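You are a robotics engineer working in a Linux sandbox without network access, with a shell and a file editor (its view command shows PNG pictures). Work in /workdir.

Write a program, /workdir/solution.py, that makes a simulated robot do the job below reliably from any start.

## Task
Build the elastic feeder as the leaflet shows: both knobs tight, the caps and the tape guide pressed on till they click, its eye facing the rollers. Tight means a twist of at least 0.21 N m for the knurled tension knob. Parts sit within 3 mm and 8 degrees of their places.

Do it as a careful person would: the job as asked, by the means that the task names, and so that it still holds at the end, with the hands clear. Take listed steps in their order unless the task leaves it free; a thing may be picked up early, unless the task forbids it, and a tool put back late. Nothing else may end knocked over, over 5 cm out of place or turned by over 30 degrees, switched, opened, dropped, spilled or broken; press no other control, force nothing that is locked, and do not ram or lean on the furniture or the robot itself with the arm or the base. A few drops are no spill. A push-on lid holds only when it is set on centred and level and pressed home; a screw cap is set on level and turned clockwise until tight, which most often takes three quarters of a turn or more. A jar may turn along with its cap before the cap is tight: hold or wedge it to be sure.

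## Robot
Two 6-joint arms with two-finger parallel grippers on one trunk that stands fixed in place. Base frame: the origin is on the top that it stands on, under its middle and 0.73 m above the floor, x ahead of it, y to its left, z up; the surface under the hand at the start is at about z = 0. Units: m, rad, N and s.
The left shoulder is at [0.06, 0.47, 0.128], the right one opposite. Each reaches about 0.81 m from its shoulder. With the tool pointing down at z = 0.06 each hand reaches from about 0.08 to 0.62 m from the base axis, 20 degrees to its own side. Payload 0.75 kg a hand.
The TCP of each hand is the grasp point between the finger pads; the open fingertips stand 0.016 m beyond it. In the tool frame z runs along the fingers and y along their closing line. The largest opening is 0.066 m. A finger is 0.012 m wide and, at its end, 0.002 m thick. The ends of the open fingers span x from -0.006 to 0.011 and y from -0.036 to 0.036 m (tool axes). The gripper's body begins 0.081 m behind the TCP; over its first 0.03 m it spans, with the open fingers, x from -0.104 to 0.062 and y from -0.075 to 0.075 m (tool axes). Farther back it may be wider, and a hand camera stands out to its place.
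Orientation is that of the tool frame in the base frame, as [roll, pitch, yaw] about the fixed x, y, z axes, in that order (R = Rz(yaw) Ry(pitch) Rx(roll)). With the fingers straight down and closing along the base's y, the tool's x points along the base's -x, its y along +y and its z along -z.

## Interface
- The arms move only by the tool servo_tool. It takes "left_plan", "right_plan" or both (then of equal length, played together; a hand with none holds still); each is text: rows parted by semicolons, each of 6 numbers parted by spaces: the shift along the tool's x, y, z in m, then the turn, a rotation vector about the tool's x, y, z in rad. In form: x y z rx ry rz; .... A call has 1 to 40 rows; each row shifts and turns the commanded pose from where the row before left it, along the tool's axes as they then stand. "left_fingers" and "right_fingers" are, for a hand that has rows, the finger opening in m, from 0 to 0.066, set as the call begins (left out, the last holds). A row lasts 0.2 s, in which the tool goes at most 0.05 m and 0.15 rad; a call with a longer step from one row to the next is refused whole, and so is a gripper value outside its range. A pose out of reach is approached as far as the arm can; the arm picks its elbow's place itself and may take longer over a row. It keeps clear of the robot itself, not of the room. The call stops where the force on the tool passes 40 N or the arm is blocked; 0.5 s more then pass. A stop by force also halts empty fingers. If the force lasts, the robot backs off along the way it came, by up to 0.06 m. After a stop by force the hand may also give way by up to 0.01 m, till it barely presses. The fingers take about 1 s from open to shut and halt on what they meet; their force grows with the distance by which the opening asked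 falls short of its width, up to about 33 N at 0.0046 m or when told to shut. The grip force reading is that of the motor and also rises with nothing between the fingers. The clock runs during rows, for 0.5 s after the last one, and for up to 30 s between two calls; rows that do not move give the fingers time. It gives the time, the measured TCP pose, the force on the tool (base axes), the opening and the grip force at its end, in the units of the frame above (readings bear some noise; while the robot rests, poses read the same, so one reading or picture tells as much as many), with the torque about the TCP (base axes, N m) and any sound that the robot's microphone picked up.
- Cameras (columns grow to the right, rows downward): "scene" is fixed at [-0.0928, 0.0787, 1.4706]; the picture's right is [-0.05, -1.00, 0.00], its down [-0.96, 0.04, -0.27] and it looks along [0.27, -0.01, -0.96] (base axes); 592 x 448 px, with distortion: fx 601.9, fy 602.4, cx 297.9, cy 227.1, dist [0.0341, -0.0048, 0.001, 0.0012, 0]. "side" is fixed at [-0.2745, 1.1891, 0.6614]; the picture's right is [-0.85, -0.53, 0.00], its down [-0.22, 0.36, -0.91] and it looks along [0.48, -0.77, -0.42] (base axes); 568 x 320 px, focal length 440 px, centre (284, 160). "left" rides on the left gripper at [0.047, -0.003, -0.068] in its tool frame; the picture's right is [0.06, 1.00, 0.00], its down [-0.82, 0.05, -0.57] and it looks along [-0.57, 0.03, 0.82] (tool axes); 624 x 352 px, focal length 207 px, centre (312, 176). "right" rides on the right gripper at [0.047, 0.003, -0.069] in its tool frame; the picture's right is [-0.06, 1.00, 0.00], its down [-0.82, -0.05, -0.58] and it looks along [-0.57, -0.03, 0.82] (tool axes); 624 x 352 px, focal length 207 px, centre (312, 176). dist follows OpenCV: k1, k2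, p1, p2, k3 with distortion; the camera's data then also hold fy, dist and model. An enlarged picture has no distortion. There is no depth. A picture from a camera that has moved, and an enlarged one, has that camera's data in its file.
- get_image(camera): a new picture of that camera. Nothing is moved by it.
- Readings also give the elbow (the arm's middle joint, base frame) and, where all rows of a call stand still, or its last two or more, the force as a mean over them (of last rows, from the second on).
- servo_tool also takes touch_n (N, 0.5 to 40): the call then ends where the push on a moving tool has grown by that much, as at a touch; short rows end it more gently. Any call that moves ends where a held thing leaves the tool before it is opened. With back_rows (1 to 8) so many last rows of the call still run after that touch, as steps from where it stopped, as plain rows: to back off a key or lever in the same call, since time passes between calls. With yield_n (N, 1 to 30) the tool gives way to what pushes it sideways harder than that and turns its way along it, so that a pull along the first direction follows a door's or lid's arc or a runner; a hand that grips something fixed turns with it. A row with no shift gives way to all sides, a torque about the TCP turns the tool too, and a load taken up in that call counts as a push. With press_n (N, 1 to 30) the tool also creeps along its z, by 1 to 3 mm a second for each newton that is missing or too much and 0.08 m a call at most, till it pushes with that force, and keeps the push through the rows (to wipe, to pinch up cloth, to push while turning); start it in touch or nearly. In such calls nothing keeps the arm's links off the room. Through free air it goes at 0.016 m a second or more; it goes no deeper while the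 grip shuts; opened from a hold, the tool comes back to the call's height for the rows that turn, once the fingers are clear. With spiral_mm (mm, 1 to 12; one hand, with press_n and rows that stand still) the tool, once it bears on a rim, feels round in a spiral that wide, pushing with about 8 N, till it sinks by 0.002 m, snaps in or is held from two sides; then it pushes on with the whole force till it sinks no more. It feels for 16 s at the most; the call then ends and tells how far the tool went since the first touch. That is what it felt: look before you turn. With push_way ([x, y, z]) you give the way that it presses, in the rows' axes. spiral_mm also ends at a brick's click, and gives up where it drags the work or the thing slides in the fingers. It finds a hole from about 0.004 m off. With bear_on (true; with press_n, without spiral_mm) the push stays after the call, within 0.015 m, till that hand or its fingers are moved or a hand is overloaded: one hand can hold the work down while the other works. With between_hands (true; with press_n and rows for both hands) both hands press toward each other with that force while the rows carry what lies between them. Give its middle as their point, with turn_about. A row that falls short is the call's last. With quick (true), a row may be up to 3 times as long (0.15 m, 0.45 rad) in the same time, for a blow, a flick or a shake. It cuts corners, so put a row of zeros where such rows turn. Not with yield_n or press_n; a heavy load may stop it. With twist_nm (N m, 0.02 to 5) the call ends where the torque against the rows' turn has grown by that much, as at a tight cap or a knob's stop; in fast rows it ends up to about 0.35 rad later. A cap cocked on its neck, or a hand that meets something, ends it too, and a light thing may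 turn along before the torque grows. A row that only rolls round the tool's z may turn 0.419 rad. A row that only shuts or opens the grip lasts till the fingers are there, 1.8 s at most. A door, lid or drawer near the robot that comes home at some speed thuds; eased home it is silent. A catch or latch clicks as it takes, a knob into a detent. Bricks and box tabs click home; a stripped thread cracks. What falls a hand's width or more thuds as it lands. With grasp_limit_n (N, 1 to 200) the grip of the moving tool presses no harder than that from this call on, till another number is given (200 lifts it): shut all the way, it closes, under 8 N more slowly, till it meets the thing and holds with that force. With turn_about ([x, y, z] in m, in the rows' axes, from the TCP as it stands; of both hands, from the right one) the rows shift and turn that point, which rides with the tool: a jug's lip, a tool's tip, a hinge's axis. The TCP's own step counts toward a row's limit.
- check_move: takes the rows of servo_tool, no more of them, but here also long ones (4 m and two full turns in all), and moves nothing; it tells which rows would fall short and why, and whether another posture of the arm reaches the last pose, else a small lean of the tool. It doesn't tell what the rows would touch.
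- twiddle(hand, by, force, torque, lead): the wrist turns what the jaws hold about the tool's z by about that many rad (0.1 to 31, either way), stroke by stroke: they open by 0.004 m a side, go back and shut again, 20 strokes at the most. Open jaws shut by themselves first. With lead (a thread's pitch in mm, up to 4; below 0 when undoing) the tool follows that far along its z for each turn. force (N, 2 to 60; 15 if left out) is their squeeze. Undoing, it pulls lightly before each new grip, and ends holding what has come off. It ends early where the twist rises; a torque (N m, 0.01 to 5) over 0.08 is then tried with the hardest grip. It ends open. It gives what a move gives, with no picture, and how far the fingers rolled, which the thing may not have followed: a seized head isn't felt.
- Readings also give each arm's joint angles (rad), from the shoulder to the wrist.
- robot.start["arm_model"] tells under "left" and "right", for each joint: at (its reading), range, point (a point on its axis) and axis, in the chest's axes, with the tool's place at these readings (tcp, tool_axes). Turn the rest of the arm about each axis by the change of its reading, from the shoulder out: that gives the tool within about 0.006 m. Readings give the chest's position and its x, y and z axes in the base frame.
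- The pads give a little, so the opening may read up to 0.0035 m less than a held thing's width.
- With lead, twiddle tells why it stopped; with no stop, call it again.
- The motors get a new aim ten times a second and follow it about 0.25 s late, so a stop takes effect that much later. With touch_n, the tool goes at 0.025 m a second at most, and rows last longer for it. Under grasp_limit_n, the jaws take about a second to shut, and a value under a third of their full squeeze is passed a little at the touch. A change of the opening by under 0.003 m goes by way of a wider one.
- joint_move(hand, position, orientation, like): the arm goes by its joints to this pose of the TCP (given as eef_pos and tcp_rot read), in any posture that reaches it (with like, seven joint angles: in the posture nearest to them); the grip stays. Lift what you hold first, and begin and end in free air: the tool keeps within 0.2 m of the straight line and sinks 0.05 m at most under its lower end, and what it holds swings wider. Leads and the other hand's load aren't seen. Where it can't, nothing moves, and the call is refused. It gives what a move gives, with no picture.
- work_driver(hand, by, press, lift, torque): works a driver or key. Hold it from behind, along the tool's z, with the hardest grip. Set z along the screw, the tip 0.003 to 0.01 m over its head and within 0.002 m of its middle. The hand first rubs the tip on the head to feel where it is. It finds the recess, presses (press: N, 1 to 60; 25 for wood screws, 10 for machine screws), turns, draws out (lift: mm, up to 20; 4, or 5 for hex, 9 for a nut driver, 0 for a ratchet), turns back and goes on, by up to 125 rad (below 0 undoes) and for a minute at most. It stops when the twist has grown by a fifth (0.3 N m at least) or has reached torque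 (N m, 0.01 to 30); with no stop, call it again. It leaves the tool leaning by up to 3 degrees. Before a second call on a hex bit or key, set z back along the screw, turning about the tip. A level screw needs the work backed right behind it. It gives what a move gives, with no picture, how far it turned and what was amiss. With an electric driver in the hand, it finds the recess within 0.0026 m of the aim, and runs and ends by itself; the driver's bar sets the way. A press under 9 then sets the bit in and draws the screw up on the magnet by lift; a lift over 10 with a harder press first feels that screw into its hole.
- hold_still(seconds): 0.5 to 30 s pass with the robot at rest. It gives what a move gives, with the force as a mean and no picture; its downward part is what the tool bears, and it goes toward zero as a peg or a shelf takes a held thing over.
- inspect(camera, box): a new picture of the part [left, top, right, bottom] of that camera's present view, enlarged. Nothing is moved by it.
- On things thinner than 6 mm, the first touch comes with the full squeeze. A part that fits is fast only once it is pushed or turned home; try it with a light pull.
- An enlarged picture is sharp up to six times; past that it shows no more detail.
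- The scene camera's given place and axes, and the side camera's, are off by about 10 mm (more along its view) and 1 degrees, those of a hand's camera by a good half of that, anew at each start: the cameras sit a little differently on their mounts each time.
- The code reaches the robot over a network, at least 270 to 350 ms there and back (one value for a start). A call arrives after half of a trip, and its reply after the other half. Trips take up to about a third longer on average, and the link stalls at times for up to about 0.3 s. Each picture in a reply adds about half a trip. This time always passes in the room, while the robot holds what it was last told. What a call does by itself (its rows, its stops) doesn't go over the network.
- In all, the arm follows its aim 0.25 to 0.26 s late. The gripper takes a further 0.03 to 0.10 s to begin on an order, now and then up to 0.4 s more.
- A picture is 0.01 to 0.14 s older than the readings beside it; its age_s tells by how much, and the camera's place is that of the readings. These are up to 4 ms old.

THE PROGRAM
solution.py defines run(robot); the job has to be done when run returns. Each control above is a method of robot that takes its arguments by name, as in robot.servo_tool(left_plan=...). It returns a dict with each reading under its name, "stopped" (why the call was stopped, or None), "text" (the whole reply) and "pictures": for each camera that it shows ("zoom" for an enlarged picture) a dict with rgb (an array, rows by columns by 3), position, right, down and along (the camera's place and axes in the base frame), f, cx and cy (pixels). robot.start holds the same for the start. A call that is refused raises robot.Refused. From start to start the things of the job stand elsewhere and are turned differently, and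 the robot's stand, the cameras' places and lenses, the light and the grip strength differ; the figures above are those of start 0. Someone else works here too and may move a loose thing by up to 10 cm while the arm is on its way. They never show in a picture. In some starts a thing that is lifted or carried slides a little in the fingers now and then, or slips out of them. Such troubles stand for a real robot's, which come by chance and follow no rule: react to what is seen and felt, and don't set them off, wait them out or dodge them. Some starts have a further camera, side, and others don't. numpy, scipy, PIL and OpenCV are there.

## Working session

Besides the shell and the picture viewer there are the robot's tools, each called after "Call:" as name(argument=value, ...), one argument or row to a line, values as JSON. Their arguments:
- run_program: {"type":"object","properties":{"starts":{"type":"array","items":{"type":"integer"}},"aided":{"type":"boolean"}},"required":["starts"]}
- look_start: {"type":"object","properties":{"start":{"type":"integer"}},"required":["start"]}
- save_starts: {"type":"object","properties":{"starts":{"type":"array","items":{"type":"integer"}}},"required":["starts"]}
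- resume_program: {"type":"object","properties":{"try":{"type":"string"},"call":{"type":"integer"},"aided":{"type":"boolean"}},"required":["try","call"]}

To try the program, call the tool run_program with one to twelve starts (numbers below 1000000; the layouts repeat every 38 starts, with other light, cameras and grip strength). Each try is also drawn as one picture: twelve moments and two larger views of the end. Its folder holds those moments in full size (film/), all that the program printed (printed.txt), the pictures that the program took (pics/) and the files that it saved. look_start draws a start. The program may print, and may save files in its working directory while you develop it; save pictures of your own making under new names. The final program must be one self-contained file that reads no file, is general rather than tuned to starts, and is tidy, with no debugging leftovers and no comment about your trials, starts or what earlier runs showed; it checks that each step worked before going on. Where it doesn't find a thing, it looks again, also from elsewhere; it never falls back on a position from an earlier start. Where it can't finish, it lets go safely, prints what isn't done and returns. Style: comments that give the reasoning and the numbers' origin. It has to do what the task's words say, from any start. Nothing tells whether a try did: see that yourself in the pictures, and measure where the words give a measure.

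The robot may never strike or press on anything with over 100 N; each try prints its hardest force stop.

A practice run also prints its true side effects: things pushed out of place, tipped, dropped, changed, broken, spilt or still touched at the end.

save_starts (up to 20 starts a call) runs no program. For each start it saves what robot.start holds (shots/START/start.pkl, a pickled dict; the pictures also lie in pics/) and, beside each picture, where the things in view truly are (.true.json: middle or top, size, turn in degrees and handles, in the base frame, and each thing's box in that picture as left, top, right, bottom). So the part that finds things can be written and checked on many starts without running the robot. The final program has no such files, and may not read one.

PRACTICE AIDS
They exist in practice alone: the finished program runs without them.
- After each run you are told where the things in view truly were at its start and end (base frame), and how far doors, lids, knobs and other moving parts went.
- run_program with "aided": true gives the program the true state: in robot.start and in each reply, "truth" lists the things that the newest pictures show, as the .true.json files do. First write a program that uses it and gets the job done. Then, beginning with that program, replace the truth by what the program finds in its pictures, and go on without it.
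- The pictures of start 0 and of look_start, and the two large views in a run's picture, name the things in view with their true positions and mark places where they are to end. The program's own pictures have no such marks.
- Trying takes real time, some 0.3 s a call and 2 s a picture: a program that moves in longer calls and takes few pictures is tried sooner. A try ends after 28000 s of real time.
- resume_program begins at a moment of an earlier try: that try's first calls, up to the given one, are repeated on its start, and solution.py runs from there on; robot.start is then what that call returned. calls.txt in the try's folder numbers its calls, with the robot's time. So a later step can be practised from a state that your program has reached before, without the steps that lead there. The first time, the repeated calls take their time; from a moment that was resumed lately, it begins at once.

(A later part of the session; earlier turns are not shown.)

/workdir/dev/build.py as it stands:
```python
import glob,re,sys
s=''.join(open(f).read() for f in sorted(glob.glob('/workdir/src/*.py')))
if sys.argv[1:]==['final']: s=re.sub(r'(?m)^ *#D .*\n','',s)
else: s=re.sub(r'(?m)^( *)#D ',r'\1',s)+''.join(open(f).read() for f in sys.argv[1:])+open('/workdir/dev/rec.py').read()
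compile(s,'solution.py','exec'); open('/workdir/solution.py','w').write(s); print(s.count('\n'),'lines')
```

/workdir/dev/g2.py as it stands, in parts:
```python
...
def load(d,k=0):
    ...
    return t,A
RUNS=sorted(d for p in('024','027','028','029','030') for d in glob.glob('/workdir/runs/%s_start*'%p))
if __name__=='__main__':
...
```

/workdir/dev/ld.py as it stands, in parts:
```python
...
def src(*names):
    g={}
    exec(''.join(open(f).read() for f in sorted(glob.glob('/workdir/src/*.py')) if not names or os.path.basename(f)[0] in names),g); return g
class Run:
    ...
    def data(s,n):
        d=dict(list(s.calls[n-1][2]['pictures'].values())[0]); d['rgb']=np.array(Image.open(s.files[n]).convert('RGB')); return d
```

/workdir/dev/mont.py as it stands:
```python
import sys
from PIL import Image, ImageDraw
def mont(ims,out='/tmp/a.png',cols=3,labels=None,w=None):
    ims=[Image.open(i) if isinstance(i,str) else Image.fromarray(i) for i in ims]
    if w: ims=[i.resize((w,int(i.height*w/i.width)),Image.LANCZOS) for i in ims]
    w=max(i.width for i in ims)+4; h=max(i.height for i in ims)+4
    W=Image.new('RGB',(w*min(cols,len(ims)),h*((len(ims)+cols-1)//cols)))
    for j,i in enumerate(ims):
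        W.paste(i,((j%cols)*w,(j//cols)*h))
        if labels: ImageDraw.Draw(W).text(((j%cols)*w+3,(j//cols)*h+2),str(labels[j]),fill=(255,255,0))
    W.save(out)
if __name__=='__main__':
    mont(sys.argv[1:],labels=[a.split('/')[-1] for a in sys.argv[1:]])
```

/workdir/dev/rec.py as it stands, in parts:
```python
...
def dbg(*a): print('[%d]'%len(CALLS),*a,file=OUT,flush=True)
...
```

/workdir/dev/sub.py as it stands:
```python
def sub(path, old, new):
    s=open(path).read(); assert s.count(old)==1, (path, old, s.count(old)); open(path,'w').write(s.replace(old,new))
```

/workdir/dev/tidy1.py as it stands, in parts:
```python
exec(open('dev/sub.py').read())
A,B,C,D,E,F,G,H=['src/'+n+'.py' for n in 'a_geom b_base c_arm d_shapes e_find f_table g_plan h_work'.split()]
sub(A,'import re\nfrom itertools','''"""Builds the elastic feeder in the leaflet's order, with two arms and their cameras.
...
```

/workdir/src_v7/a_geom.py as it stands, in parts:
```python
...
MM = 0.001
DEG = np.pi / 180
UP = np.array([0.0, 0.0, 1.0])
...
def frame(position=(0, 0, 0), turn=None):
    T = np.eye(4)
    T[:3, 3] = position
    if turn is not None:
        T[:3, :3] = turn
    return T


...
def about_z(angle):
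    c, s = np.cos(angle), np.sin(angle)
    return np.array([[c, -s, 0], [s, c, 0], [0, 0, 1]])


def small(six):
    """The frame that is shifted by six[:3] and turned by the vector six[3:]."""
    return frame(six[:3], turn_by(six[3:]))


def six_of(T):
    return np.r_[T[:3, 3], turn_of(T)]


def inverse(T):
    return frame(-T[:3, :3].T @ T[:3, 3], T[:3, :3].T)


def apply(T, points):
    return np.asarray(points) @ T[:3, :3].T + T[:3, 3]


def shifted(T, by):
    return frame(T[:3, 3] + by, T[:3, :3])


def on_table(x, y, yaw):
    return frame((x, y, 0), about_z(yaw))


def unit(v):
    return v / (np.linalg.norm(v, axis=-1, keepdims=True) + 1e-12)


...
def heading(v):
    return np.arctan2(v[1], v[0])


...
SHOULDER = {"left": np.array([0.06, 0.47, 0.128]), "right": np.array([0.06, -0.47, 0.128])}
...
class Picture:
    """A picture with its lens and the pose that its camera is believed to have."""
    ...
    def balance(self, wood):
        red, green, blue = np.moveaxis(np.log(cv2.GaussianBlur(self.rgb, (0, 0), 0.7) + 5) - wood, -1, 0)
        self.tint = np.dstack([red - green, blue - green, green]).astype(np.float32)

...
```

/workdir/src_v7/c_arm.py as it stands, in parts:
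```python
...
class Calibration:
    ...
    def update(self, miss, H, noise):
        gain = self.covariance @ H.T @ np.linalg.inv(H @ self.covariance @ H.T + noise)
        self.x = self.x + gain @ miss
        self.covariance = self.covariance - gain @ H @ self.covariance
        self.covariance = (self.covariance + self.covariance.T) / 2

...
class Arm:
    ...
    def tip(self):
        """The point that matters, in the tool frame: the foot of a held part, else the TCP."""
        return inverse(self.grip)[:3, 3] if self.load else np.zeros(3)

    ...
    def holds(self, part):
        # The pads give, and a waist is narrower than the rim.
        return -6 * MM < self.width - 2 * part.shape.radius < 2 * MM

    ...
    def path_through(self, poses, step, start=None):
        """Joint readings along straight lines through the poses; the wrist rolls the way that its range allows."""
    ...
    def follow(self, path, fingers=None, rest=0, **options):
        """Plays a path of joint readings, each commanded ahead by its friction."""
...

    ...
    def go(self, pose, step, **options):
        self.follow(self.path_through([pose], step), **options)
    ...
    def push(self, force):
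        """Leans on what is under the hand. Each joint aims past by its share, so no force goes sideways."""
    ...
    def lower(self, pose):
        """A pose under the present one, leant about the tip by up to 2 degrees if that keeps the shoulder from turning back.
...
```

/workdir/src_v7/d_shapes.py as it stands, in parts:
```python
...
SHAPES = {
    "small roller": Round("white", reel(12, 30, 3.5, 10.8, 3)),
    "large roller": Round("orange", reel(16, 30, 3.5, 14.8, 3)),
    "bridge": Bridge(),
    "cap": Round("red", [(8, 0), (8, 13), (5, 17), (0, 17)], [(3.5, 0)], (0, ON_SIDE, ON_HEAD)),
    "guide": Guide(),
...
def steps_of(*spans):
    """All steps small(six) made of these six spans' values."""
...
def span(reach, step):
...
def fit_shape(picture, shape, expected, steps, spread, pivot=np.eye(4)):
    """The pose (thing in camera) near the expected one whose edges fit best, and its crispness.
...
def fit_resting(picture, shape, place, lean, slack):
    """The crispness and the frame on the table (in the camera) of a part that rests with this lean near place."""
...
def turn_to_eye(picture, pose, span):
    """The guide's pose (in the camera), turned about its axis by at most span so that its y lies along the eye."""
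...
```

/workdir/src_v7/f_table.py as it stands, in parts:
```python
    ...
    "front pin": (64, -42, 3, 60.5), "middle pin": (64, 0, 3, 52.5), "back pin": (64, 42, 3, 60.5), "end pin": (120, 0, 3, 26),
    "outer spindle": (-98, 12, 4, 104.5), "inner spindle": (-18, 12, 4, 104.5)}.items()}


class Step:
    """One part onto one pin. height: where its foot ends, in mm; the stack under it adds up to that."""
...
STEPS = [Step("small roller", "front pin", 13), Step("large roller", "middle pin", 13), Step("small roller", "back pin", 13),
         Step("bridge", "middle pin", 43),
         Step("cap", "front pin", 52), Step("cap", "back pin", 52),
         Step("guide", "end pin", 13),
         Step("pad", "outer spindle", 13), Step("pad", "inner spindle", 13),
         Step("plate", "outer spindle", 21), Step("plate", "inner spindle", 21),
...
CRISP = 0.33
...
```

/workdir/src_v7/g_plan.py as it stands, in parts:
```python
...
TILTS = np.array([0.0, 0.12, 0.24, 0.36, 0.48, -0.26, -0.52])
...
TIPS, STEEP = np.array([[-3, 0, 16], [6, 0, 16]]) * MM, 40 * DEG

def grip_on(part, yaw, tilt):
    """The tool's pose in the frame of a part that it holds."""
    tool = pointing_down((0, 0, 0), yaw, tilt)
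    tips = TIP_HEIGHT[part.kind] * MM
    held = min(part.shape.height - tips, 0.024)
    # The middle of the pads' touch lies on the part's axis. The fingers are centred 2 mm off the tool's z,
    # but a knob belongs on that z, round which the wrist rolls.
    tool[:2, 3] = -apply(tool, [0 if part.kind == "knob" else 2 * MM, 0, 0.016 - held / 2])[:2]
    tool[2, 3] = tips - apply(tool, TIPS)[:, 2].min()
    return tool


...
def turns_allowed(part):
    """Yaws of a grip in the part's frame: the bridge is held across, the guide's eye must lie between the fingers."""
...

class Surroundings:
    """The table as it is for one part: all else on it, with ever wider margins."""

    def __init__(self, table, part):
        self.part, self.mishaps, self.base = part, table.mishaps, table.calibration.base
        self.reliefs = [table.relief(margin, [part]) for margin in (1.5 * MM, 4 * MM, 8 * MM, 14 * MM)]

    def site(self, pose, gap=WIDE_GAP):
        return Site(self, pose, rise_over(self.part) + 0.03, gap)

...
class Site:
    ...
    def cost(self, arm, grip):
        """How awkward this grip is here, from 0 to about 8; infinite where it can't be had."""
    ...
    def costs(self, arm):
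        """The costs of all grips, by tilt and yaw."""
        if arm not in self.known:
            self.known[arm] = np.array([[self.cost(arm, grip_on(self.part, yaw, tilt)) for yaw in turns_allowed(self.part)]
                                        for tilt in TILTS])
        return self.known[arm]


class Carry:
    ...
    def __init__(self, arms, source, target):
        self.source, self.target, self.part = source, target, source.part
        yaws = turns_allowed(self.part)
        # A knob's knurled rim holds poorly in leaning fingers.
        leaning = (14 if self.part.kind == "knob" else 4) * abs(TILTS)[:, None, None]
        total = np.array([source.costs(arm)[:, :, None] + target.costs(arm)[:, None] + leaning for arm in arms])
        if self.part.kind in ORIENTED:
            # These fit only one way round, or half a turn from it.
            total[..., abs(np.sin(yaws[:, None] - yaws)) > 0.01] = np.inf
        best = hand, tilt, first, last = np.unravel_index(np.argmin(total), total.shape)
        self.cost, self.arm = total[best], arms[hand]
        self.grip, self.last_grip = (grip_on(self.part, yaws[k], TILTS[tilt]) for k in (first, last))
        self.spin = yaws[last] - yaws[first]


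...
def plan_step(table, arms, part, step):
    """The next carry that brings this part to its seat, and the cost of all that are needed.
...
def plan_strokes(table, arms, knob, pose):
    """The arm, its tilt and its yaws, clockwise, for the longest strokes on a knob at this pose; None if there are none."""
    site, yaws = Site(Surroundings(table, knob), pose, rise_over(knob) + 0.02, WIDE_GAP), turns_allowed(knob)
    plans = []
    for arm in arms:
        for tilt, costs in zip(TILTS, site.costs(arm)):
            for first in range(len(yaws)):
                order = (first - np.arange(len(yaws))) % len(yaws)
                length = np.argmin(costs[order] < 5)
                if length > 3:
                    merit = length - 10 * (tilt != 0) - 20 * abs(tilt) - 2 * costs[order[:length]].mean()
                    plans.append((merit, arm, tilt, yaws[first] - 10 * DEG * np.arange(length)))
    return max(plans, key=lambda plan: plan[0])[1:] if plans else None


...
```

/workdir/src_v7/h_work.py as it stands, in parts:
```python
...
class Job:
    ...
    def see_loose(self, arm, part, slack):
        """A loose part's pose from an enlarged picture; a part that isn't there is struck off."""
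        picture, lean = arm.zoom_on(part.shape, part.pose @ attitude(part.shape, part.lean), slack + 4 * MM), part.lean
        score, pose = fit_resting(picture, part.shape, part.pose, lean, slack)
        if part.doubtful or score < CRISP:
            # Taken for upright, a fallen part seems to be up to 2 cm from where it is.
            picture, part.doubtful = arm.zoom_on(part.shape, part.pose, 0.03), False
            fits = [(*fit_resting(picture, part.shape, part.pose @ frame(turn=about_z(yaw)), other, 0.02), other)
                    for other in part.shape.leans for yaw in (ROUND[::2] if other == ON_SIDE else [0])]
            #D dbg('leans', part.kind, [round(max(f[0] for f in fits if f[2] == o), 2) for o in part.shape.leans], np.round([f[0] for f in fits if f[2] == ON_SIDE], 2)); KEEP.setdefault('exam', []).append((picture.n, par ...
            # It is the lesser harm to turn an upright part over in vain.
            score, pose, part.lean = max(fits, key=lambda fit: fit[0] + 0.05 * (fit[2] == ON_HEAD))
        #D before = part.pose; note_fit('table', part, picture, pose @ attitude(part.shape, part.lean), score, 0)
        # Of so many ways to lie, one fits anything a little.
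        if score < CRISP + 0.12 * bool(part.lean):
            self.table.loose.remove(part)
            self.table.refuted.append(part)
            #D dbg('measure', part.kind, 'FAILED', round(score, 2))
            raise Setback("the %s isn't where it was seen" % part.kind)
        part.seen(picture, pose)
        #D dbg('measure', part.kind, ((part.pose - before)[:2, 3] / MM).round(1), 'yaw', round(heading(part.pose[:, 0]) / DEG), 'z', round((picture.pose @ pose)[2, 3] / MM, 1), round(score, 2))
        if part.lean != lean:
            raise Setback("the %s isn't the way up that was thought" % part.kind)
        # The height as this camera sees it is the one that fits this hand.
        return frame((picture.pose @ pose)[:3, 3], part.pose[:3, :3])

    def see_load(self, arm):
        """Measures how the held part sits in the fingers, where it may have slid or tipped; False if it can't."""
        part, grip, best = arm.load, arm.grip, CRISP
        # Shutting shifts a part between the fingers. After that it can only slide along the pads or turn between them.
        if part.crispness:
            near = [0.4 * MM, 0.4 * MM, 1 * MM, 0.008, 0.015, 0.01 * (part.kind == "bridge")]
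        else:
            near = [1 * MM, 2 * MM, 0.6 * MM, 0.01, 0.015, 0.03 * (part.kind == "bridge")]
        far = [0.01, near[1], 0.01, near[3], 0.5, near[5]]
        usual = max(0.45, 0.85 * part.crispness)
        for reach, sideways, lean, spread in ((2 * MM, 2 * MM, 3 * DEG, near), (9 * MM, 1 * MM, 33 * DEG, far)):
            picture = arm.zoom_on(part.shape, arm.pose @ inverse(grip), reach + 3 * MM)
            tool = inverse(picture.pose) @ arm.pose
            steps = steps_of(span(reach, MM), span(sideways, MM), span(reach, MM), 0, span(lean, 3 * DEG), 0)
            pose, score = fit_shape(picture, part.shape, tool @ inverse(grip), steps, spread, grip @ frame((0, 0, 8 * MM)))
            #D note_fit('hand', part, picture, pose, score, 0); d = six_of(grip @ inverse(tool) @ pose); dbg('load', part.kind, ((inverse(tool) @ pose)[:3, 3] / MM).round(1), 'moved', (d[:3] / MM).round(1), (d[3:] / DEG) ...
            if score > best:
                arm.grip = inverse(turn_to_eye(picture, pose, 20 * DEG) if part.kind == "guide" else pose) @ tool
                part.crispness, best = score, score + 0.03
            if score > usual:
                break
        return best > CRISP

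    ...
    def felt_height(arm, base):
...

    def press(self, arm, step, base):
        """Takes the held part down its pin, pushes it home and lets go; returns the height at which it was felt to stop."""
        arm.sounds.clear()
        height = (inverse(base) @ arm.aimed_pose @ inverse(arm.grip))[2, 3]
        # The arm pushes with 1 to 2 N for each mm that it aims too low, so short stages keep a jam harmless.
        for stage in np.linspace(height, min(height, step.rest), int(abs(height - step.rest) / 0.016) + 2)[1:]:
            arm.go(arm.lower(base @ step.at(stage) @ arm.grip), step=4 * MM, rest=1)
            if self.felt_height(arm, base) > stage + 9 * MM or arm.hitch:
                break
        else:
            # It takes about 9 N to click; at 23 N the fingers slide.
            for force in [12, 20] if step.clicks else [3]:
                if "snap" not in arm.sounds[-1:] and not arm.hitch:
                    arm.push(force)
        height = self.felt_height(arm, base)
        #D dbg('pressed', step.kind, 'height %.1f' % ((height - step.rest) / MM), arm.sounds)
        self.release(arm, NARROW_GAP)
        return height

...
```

View /tmp/a.png

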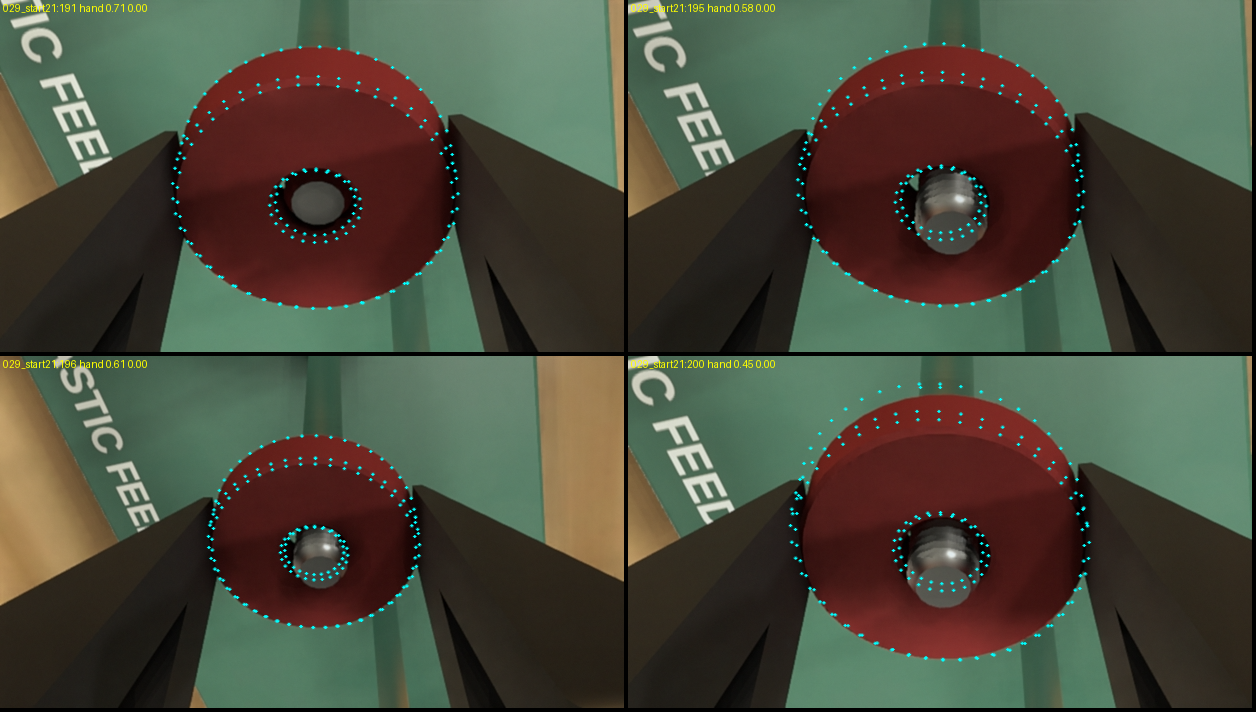

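```bash
cd /workdir/dev && python - <<'E'
from ld import *
g=src(); globals().update(g)
r=Run('029_start21')
for tag,kind,n,pose,score,_,_ in r.keep['fits']:
    if 184<=n<=201:
        d=r.data(n); cam,side,q,tool,wood=r.keep['pics'][n]
        print(n,'f %.0f'%d['f'],'in cam',(pose[:3,3]*1e3).round(1),'tool in cam',((inverse(cam)@tool)[:3,3]*1e3).round(1),round(score,2))
E
grep ' base ' ../runs/029_start21/dbg.txt | awk -F'[][]' '$2>=185 && $2<=202' | cut -c1-120
```

```text
184 f 896 in cam [ -2.1  -6.  107.3] tool in cam [-1.4  5.4 93.6] 0.7
188 f 896 in cam [ -2.1  -6.  107.5] tool in cam [-1.4  5.4 93.6] 0.7
191 f 896 in cam [ -2.   -5.9 107.8] tool in cam [-1.4  5.5 93.6] 0.71
195 f 887 in cam [ -2.3  -5.9 108.8] tool in cam [-1.4  5.5 93.6] 0.58
196 f 662 in cam [ -2.1  -5.9 109.7] tool in cam [-1.4  5.5 93.6] 0.61
200 f 908 in cam [ -2.5  -6.2 113.1] tool in cam [-1.4  5.5 93.5] 0.45
201 f 679 in cam [ -2.1  -5.9 116.3] tool in cam [-1.4  5.5 93.5] 0.53
[185] base right surprise 0.1 [141.8 -27.1  92. ] [ 0.1 -0.   0.1 -0.  -0.   0. ]
[189] base right surprise 0.2 [141.8 -27.2  92. ] [-0.1  0.1  0.  -0.   0.   0. ]
[192] base right surprise 0.1 [141.8 -27.2  92. ] [ 0.  -0.1  0.1 -0.  -0.  -0. ]
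[197] base right surprise 0.3 [141.8 -27.3  92. ] [-0.2 -0.1  0.1 -0.   0.   0. ]
[202] base right surprise 0.3 [141.8 -27.2  92. ] [-0.  -0.3 -0.  -0.   0.  -0. ]
```

```bash
cd /workdir/dev && cat > g6.py <<'E'
from ld import *
import sys,collections
g=src(); globals().update(g)
RUNS=sorted(d for p in('027','028') for d in glob.glob('/workdir/runs/%s_start*'%p))
k=int(sys.argv[1])
if k==0:
    r=Run('029_start21'); print([(n,'%.0e'%abs(np.linalg.det(p[:3,:3])-1)) for t,_,n,p,_,_,_ in r.keep['fits'] if t=='hand' and 60<n<202][::4])
    print('worst in real runs',sorted((('%.0e'%max(abs(np.linalg.det(f[3][:3,:3])-1) for f in Run(d).keep['fits'])) for d in RUNS),key=float)[-4:])
out=[]
for d in RUNS[k::2]:
    r=Run(d); last=None
    for tag,kind,n,pose,score,_,_ in r.keep['fits']:
        if tag!='table' or score<.3: continue
        cam,side,q,tool,wood=r.keep['pics'][n]; W=cam@pose
        if W[2,2]<.9: continue
        P=Picture(r.data(n)); P.pose=cam; P.balance(wood); shape=SHAPES[kind]
        ray=unit(W[:3,3]-cam[:3,3]); place=frame(W[:3,3]-ray*W[2,3]/ray[2],about_z(heading(W[:,0])))
        steps=steps_of(span(8*MM,MM),span(8*MM,MM),span(9*MM,3*MM),0,0,0)
        p,s=fit_shape(P,shape,inverse(cam)@place,steps,[.02,.02,4*MM,.002,.002,.2*(kind=='bridge')])
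        out.append((os.path.basename(d),n,kind,side,np.linalg.norm((W[:3,3]-SHOULDER[side])[:2]),W[2,3]/MM,score,(cam@p)[2,3]/MM,s,np.linalg.norm((cam@p-W)[:2,3])/MM))
pickle.dump(out,open('/tmp/z%d.pkl'%k,'wb'))
E
time (python g6.py 0 & python g6.py 1; wait); python - <<'E'
import pickle,numpy as np
o=pickle.load(open('/tmp/z0.pkl','rb'))+pickle.load(open('/tmp/z1.pkl','rb'))
for kind in sorted({x[2] for x in o}):
    a=np.array([x[4:] for x in o if x[2]==kind]); print('%-13s'%kind,len(a),'z old',np.percentile(a[:,1],[5,50,95]).round(1),'new',np.percentile(a[:,3],[5,50,95]).round(1),'gain',np.percentile(a[:,4]-a[:,2],[5,50,95]).round(2))
for x in sorted(o,key=lambda x:-abs(x[7]-x[5]))[:14]: print(x[:4],np.round(x[4:],2))
E
```

```text
[(70, '2e-16'), (84, '9e-14'), (101, '7e-12'), (121, '6e-10'), (136, '5e-08'), (153, '4e-06'), (176, '3e-04'), (191, '2e-02'), (201, '2e-01')]
worst in real runs ['8e-12', '1e-11', '1e-06', '4e-05']
bridge        37 z old [0.  0.6 2.6] new [0.1 1.3 3.8] gain [-0.    0.    0.04]
cap           62 z old [-0.5  0.   1.2] new [-1.6  0.   2.2] gain [-0.01  0.    0.02]
collar        58 z old [-0.1  0.4  2. ] new [-0.   1.   3.9] gain [-0.01  0.    0.05]
guide         38 z old [-0.2  0.   0.6] new [-1.8 -0.2  1.9] gain [-0.01  0.    0.03]
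knob          73 z old [-0.6  0.3  1.7] new [-0.9  1.4  5.2] gain [-0.05  0.    0.04]
large roller  31 z old [-0.8  0.4  2.1] new [-1.3  0.9  4. ] gain [-0.    0.    0.05]
pad           78 z old [-0.3  0.7  3.6] new [-0.8  1.2  8.5] gain [-0.06  0.    0.29]
plate         59 z old [-0.7  0.1  2. ] new [-1.4  0.3  3. ] gain [-0.    0.    0.06]
small roller  67 z old [-0.3  0.6  2.1] new [-0.6  1.1  2.6] gain [-0.    0.    0.03]
spool         55 z old [-0.9  0.3  2.1] new [-1.1  0.8  2.8] gain [-0.01  0.    0.02]
('028_start24', 282, 'pad', 'left') [0.56 0.88 0.43 8.9  0.67 2.26]
('028_start24', 289, 'pad', 'left') [0.56 2.05 0.43 9.36 0.69 3.19]
('028_start24', 298, 'pad', 'left') [0.56 2.38 0.35 8.66 0.69 2.14]
('028_start24', 313, 'pad', 'left') [0.56 2.48 0.41 8.41 0.71 2.47]
('027_start10', 294, 'guide', 'right') [ 0.25  0.04  0.46 -5.08  0.51  1.87]
('028_start25', 600, 'knob', 'right') [0.45 0.72 0.46 5.78 0.44 2.54]
('028_start21', 651, 'knob', 'right') [0.49 0.74 0.46 5.75 0.4  3.1 ]
('028_start25', 722, 'knob', 'right') [0.58 2.45 0.52 7.34 0.57 1.88]
('028_start24', 285, 'pad', 'left') [0.56 3.54 0.37 8.35 0.7  1.86]
('027_start10', 661, 'knob', 'right') [0.38 0.06 0.53 4.62 0.45 2.55]
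('028_start24', 316, 'pad', 'left') [0.56 3.87 0.36 8.2  0.66 1.7 ]
('028_start24', 295, 'pad', 'left') [0.56 4.12 0.38 8.37 0.67 1.6 ]
('028_start23', 704, 'knob', 'right') [ 0.31 -1.39  0.45  2.65  0.44  2.31]
('028_start24', 323, 'pad', 'left') [0.56 5.14 0.52 8.99 0.7  2.3 ]
real	1m4.499s
user	2m2.025s
sys	0m1.469s
```

```bash
cd /workdir && cat > dev/tidy2.py <<'EOF'
exec(open('dev/sub.py').read())
A,B,C,D,E,F,G,H=['src/'+n+'.py' for n in 'a_geom b_base c_arm d_shapes e_find f_table g_plan h_work'.split()]
# 1 rounding
sub(H,'''                arm.grip = inverse(turn_to_eye(picture, pose, 20 * DEG) if part.kind == "guide" else pose) @ tool
''','''                pose = turn_to_eye(picture, pose, 20 * DEG) if part.kind == "guide" else pose
                # Each look builds on the last, so the frame is made square again, or rounding errors would multiply.
                arm.grip = small(six_of(inverse(pose) @ tool))
''')
# 2 ledge
sub(F,'''    "outer spindle": (-98, 12, 4, 104.5), "inner spindle": (-18, 12, 4, 104.5)}.items()}
''','''    "outer spindle": (-98, 12, 4, 104.5), "inner spindle": (-18, 12, 4, 104.5)}.items()}
# At this height a spindle's thread ends on its thicker shank.
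LEDGE = 89 * MM
''')
sub(H,'''    def press(self, arm, step, base):
        """Takes the held part down its pin, pushes it home and lets go; returns the height at which it was felt to stop."""
        arm.sounds.clear()
        height = (inverse(base) @ arm.aimed_pose @ inverse(arm.grip))[2, 3]
        # The arm pushes with 1 to 2 N for each mm that it aims too low, so short stages keep a jam harmless.
        for stage in np.linspace(height, min(height, step.rest), int(abs(height - step.rest) / 0.016) + 2)[1:]:
            arm.go(arm.lower(base @ step.at(stage) @ arm.grip), step=4 * MM, rest=1)
            if self.felt_height(arm, base) > stage + 9 * MM or arm.hitch:
                break
        else:
            # It takes about 9 N to click; at 23 N the fingers slide.
            for force in [12, 20] if step.clicks else [3]:
                if "snap" not in arm.sounds[-1:] and not arm.hitch:
                    arm.push(force)
''','''    def pass_ledge(self, arm, step, base):
        """Takes the held part from a spindle's thread onto its shank; False if it stays caught on the ledge between."""
        def at(height, aside=0.0):
            return shifted(base @ step.at(LEDGE + height) @ arm.grip, aside)

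        way = []
        for first in np.arange(7) * 1.2:
            arm.follow(arm.path_through([*way, arm.lower(at(-5 * MM))], 4 * MM), rest=1)
            #D dbg('ledge', step.kind, round(first / 1.2), '%.1f' % ((self.felt_height(arm, base) - LEDGE) / MM))
            if arm.hitch or self.felt_height(arm, base) < LEDGE - 2.5 * MM:
                return not arm.hitch
            # It only passes within 0.5 mm of the middle. So it is lifted off, and swept across the middle in a star
            # while it sinks slowly; each point is held for two rows, since the arm follows a row late.
            star = [at(height, about_z(first + 2.75 * k)[:, 0] * 2 * MM) for k, height in enumerate(np.linspace(1, -2.5, 7) * MM)]
            way = [at(2 * MM), *np.repeat(star, 2, axis=0)]
        return False

    def slide_down(self, arm, step, base):
        """Takes the held part down its pin; False if it sticks on the way."""
        if step.rest < LEDGE - 5 * MM < self.felt_height(arm, base) and not self.pass_ledge(arm, step, base):
            return False
        height = (inverse(base) @ arm.aimed_pose @ inverse(arm.grip))[2, 3]
        # The arm pushes with 1 to 3 N for each mm that it aims too low, so short stages keep a jam harmless.
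        for stage in np.linspace(height, min(height, step.rest), int(abs(height - step.rest) / 0.016) + 2)[1:]:
            arm.go(arm.lower(base @ step.at(stage) @ arm.grip), step=4 * MM, rest=1)
            if self.felt_height(arm, base) > stage + 9 * MM or arm.hitch:
                return False
        return True

    def press(self, arm, step, base):
        """Slides the held part down, pushes it home and lets go; returns the height at which it was felt to stop."""
        arm.sounds.clear()
        if self.slide_down(arm, step, base):
            # It takes about 9 N to click; at 23 N the fingers slide.
            for force in [12, 20] if step.clicks else [3]:
                if "snap" not in arm.sounds[-1:] and not arm.hitch:
                    arm.push(force)
''')
# 3 level
sub(H,'''        score, pose = fit_resting(picture, part.shape, part.pose, lean, slack)
        if part.doubtful or score < CRISP:
''','''        score, pose, place = *fit_resting(picture, part.shape, part.pose, lean, slack), part.pose
        # Far from the base the calibration can be off in height by nearly a centimetre. A much better fit shows that.
        for other in [shifted(part.pose, UP * level * MM) for level in (-8, -4, 4, 8)] if score < 0.55 else []:
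            fit = fit_resting(picture, part.shape, other, lean, slack)
            if fit[0] > max(score, 0.6):
                score, pose, place = *fit, other
        if part.doubtful or score < CRISP:
''')
sub(H,'''fit_resting(picture, part.shape, part.pose @ frame(turn=about_z(yaw)), other, 0.02)''','''fit_resting(picture, part.shape, place @ frame(turn=about_z(yaw)), other, 0.02)''')
# 4 bridge off-centre
sub(G,'''def grip_on(part, yaw, tilt):
    """The tool's pose in the frame of a part that it holds."""
''','''def grip_on(part, yaw, tilt, ahead=0.0):
    """The tool's pose in the frame of a part that it holds; ahead is how far off the part's middle, toward yaw."""
''')
sub(G,'''    tool[2, 3] = tips - apply(tool, TIPS)[:, 2].min()
    return tool
''','''    tool[2, 3] = tips - apply(tool, TIPS)[:, 2].min()
    return shifted(tool, about_z(yaw)[:, 0] * ahead)
''')
sub(G,'''class Surroundings:
''','''def stances(part):
    """Pairs (tilt, ahead) for a grip. The bridge, which allows only two yaws, may instead be held off its middle."""
    aheads = [0, -10, 10, -20, 20, -30, 30] if part.kind == "bridge" else [0]
    return np.array([(tilt, ahead * MM) for ahead in aheads for tilt in TILTS])


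class Surroundings:
''')
sub(G,'''        """The costs of all grips, by tilt and yaw."""
        if arm not in self.known:
            self.known[arm] = np.array([[self.cost(arm, grip_on(self.part, yaw, tilt)) for yaw in turns_allowed(self.part)]
                                        for tilt in TILTS])
''','''        """The costs of all grips, by stance and yaw."""
        if arm not in self.known:
            self.known[arm] = np.array([[self.cost(arm, grip_on(self.part, yaw, *stance)) for yaw in turns_allowed(self.part)]
                                        for stance in stances(self.part)])
''')
sub(G,'''        # A knob's knurled rim holds poorly in leaning fingers.
        leaning = (14 if self.part.kind == "knob" else 4) * abs(TILTS)[:, None, None]
        total = np.array([source.costs(arm)[:, :, None] + target.costs(arm)[:, None] + leaning for arm in arms])
''','''        # A knob's knurled rim holds poorly in leaning fingers, and what is held off its middle tends to tip.
        unsteady = (abs(stances(self.part)) @ [14 if self.part.kind == "knob" else 4, 0.25 / MM])[:, None, None]
        total = np.array([source.costs(arm)[:, :, None] + target.costs(arm)[:, None] + unsteady for arm in arms])
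''')
sub(G,'''        best = hand, tilt, first, last =''','''        best = hand, stance, first, last =''')
sub(G,'''(grip_on(self.part, yaws[k], TILTS[tilt]) for k in (first, last))''','''(grip_on(self.part, yaws[k], *stances(self.part)[stance]) for k in (first, last))''')
sub(G,'''        for tilt, costs in zip(TILTS, site.costs(arm)):''','''        for (tilt, _), costs in zip(stances(knob), site.costs(arm)):''')
EOF
python dev/tidy2.py && python dev/undef.py | head -1 && cd dev && sed -i "s/('024','027','028','029','030')/('024','027','028')/" g2.py && cat > g7.py <<'E'
from g2 import *
for d in RUNS[int(sys.argv[1])::2]:
    t,A=load(d,2); ps=[p for p in t.loose if p.kind=='bridge']
    if d.endswith('start22'): ps[0].pose=on_table(.523,-.256,61*DEG)
    t0=time.time(); c,carry,direct=plan_step(t,A,ps[0],STEPS[3])
    print(os.path.basename(d)[4:],'%.1f'%c,direct,carry.arm.side[0],'tilt %.2f'%np.arccos(-carry.grip[2,2]),'y %.0f'%(apply(carry.grip,[.002,0,.0125])[1]/MM),'%.1fs'%(time.time()-t0),end=' | ')
for d,k,pose in pickle.load(open('/tmp/bad%s.pkl'%sys.argv[1],'rb')):
    t,A=load(d,k); p=[p for p in t.loose if p.kind=='bridge'][0]; p.pose=pose; print('\nbad',os.path.basename(d),pose[:2,3],round(heading(pose[:,0])/DEG),plan_step(t,A,p,STEPS[3])[0])
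E
python g7.py 0 & python g7.py 1; wait
```

```text
undefined set()
start11 3.2 True r tilt 0.48 y 0 0.2s | start18 2.6 True r tilt 0.26 y 0 0.1s | start9 0.7 True l tilt 0.00 y 0 0.1s | start12 0.6 True r tilt 0.00 y 0 0.1s | start14 0.7 True r tilt 0.00 y 0 0.1s | start19 0.7 True r tilt 0.00 y 0 0.1s | start21 0.7 True r tilt 0.00 y 0 0.1s | start23 0.6 True r tilt 0.00 y 0 0.1s | start25 0.7 True r tilt 0.00 y 0 0.1s | start27 0.6 True r tilt 0.00 y 0 0.2s | 
bad 024_start11 [ 0.5471 -0.3232] 87 18.787514816186455

bad 024_start9 [ 0.262  -0.1106] 69 8.18904332168865
start15 4.7 False r tilt 0.00 y 0 3.1s | start6 0.6 True r tilt 0.00 y 0 0.1s | start10 5.8 False r tilt 0.00 y 0 1.4s | start13 0.7 True r tilt 0.00 y 0 0.1s | start16 3.6 True r tilt 0.48 y 0 0.1s | start20 0.7 True r tilt 0.00 y 0 0.2s | start22 8.4 True r tilt 0.52 y -10 2.0s | start24 0.7 True r tilt 0.00 y 0 0.1s | start26 2.2 True r tilt 0.26 y 0 0.1s | 
```

```bash
cd /workdir
rm -rf src_v8; cp -r src src_v8; python dev/build.py
```

```text
2316 lines
```

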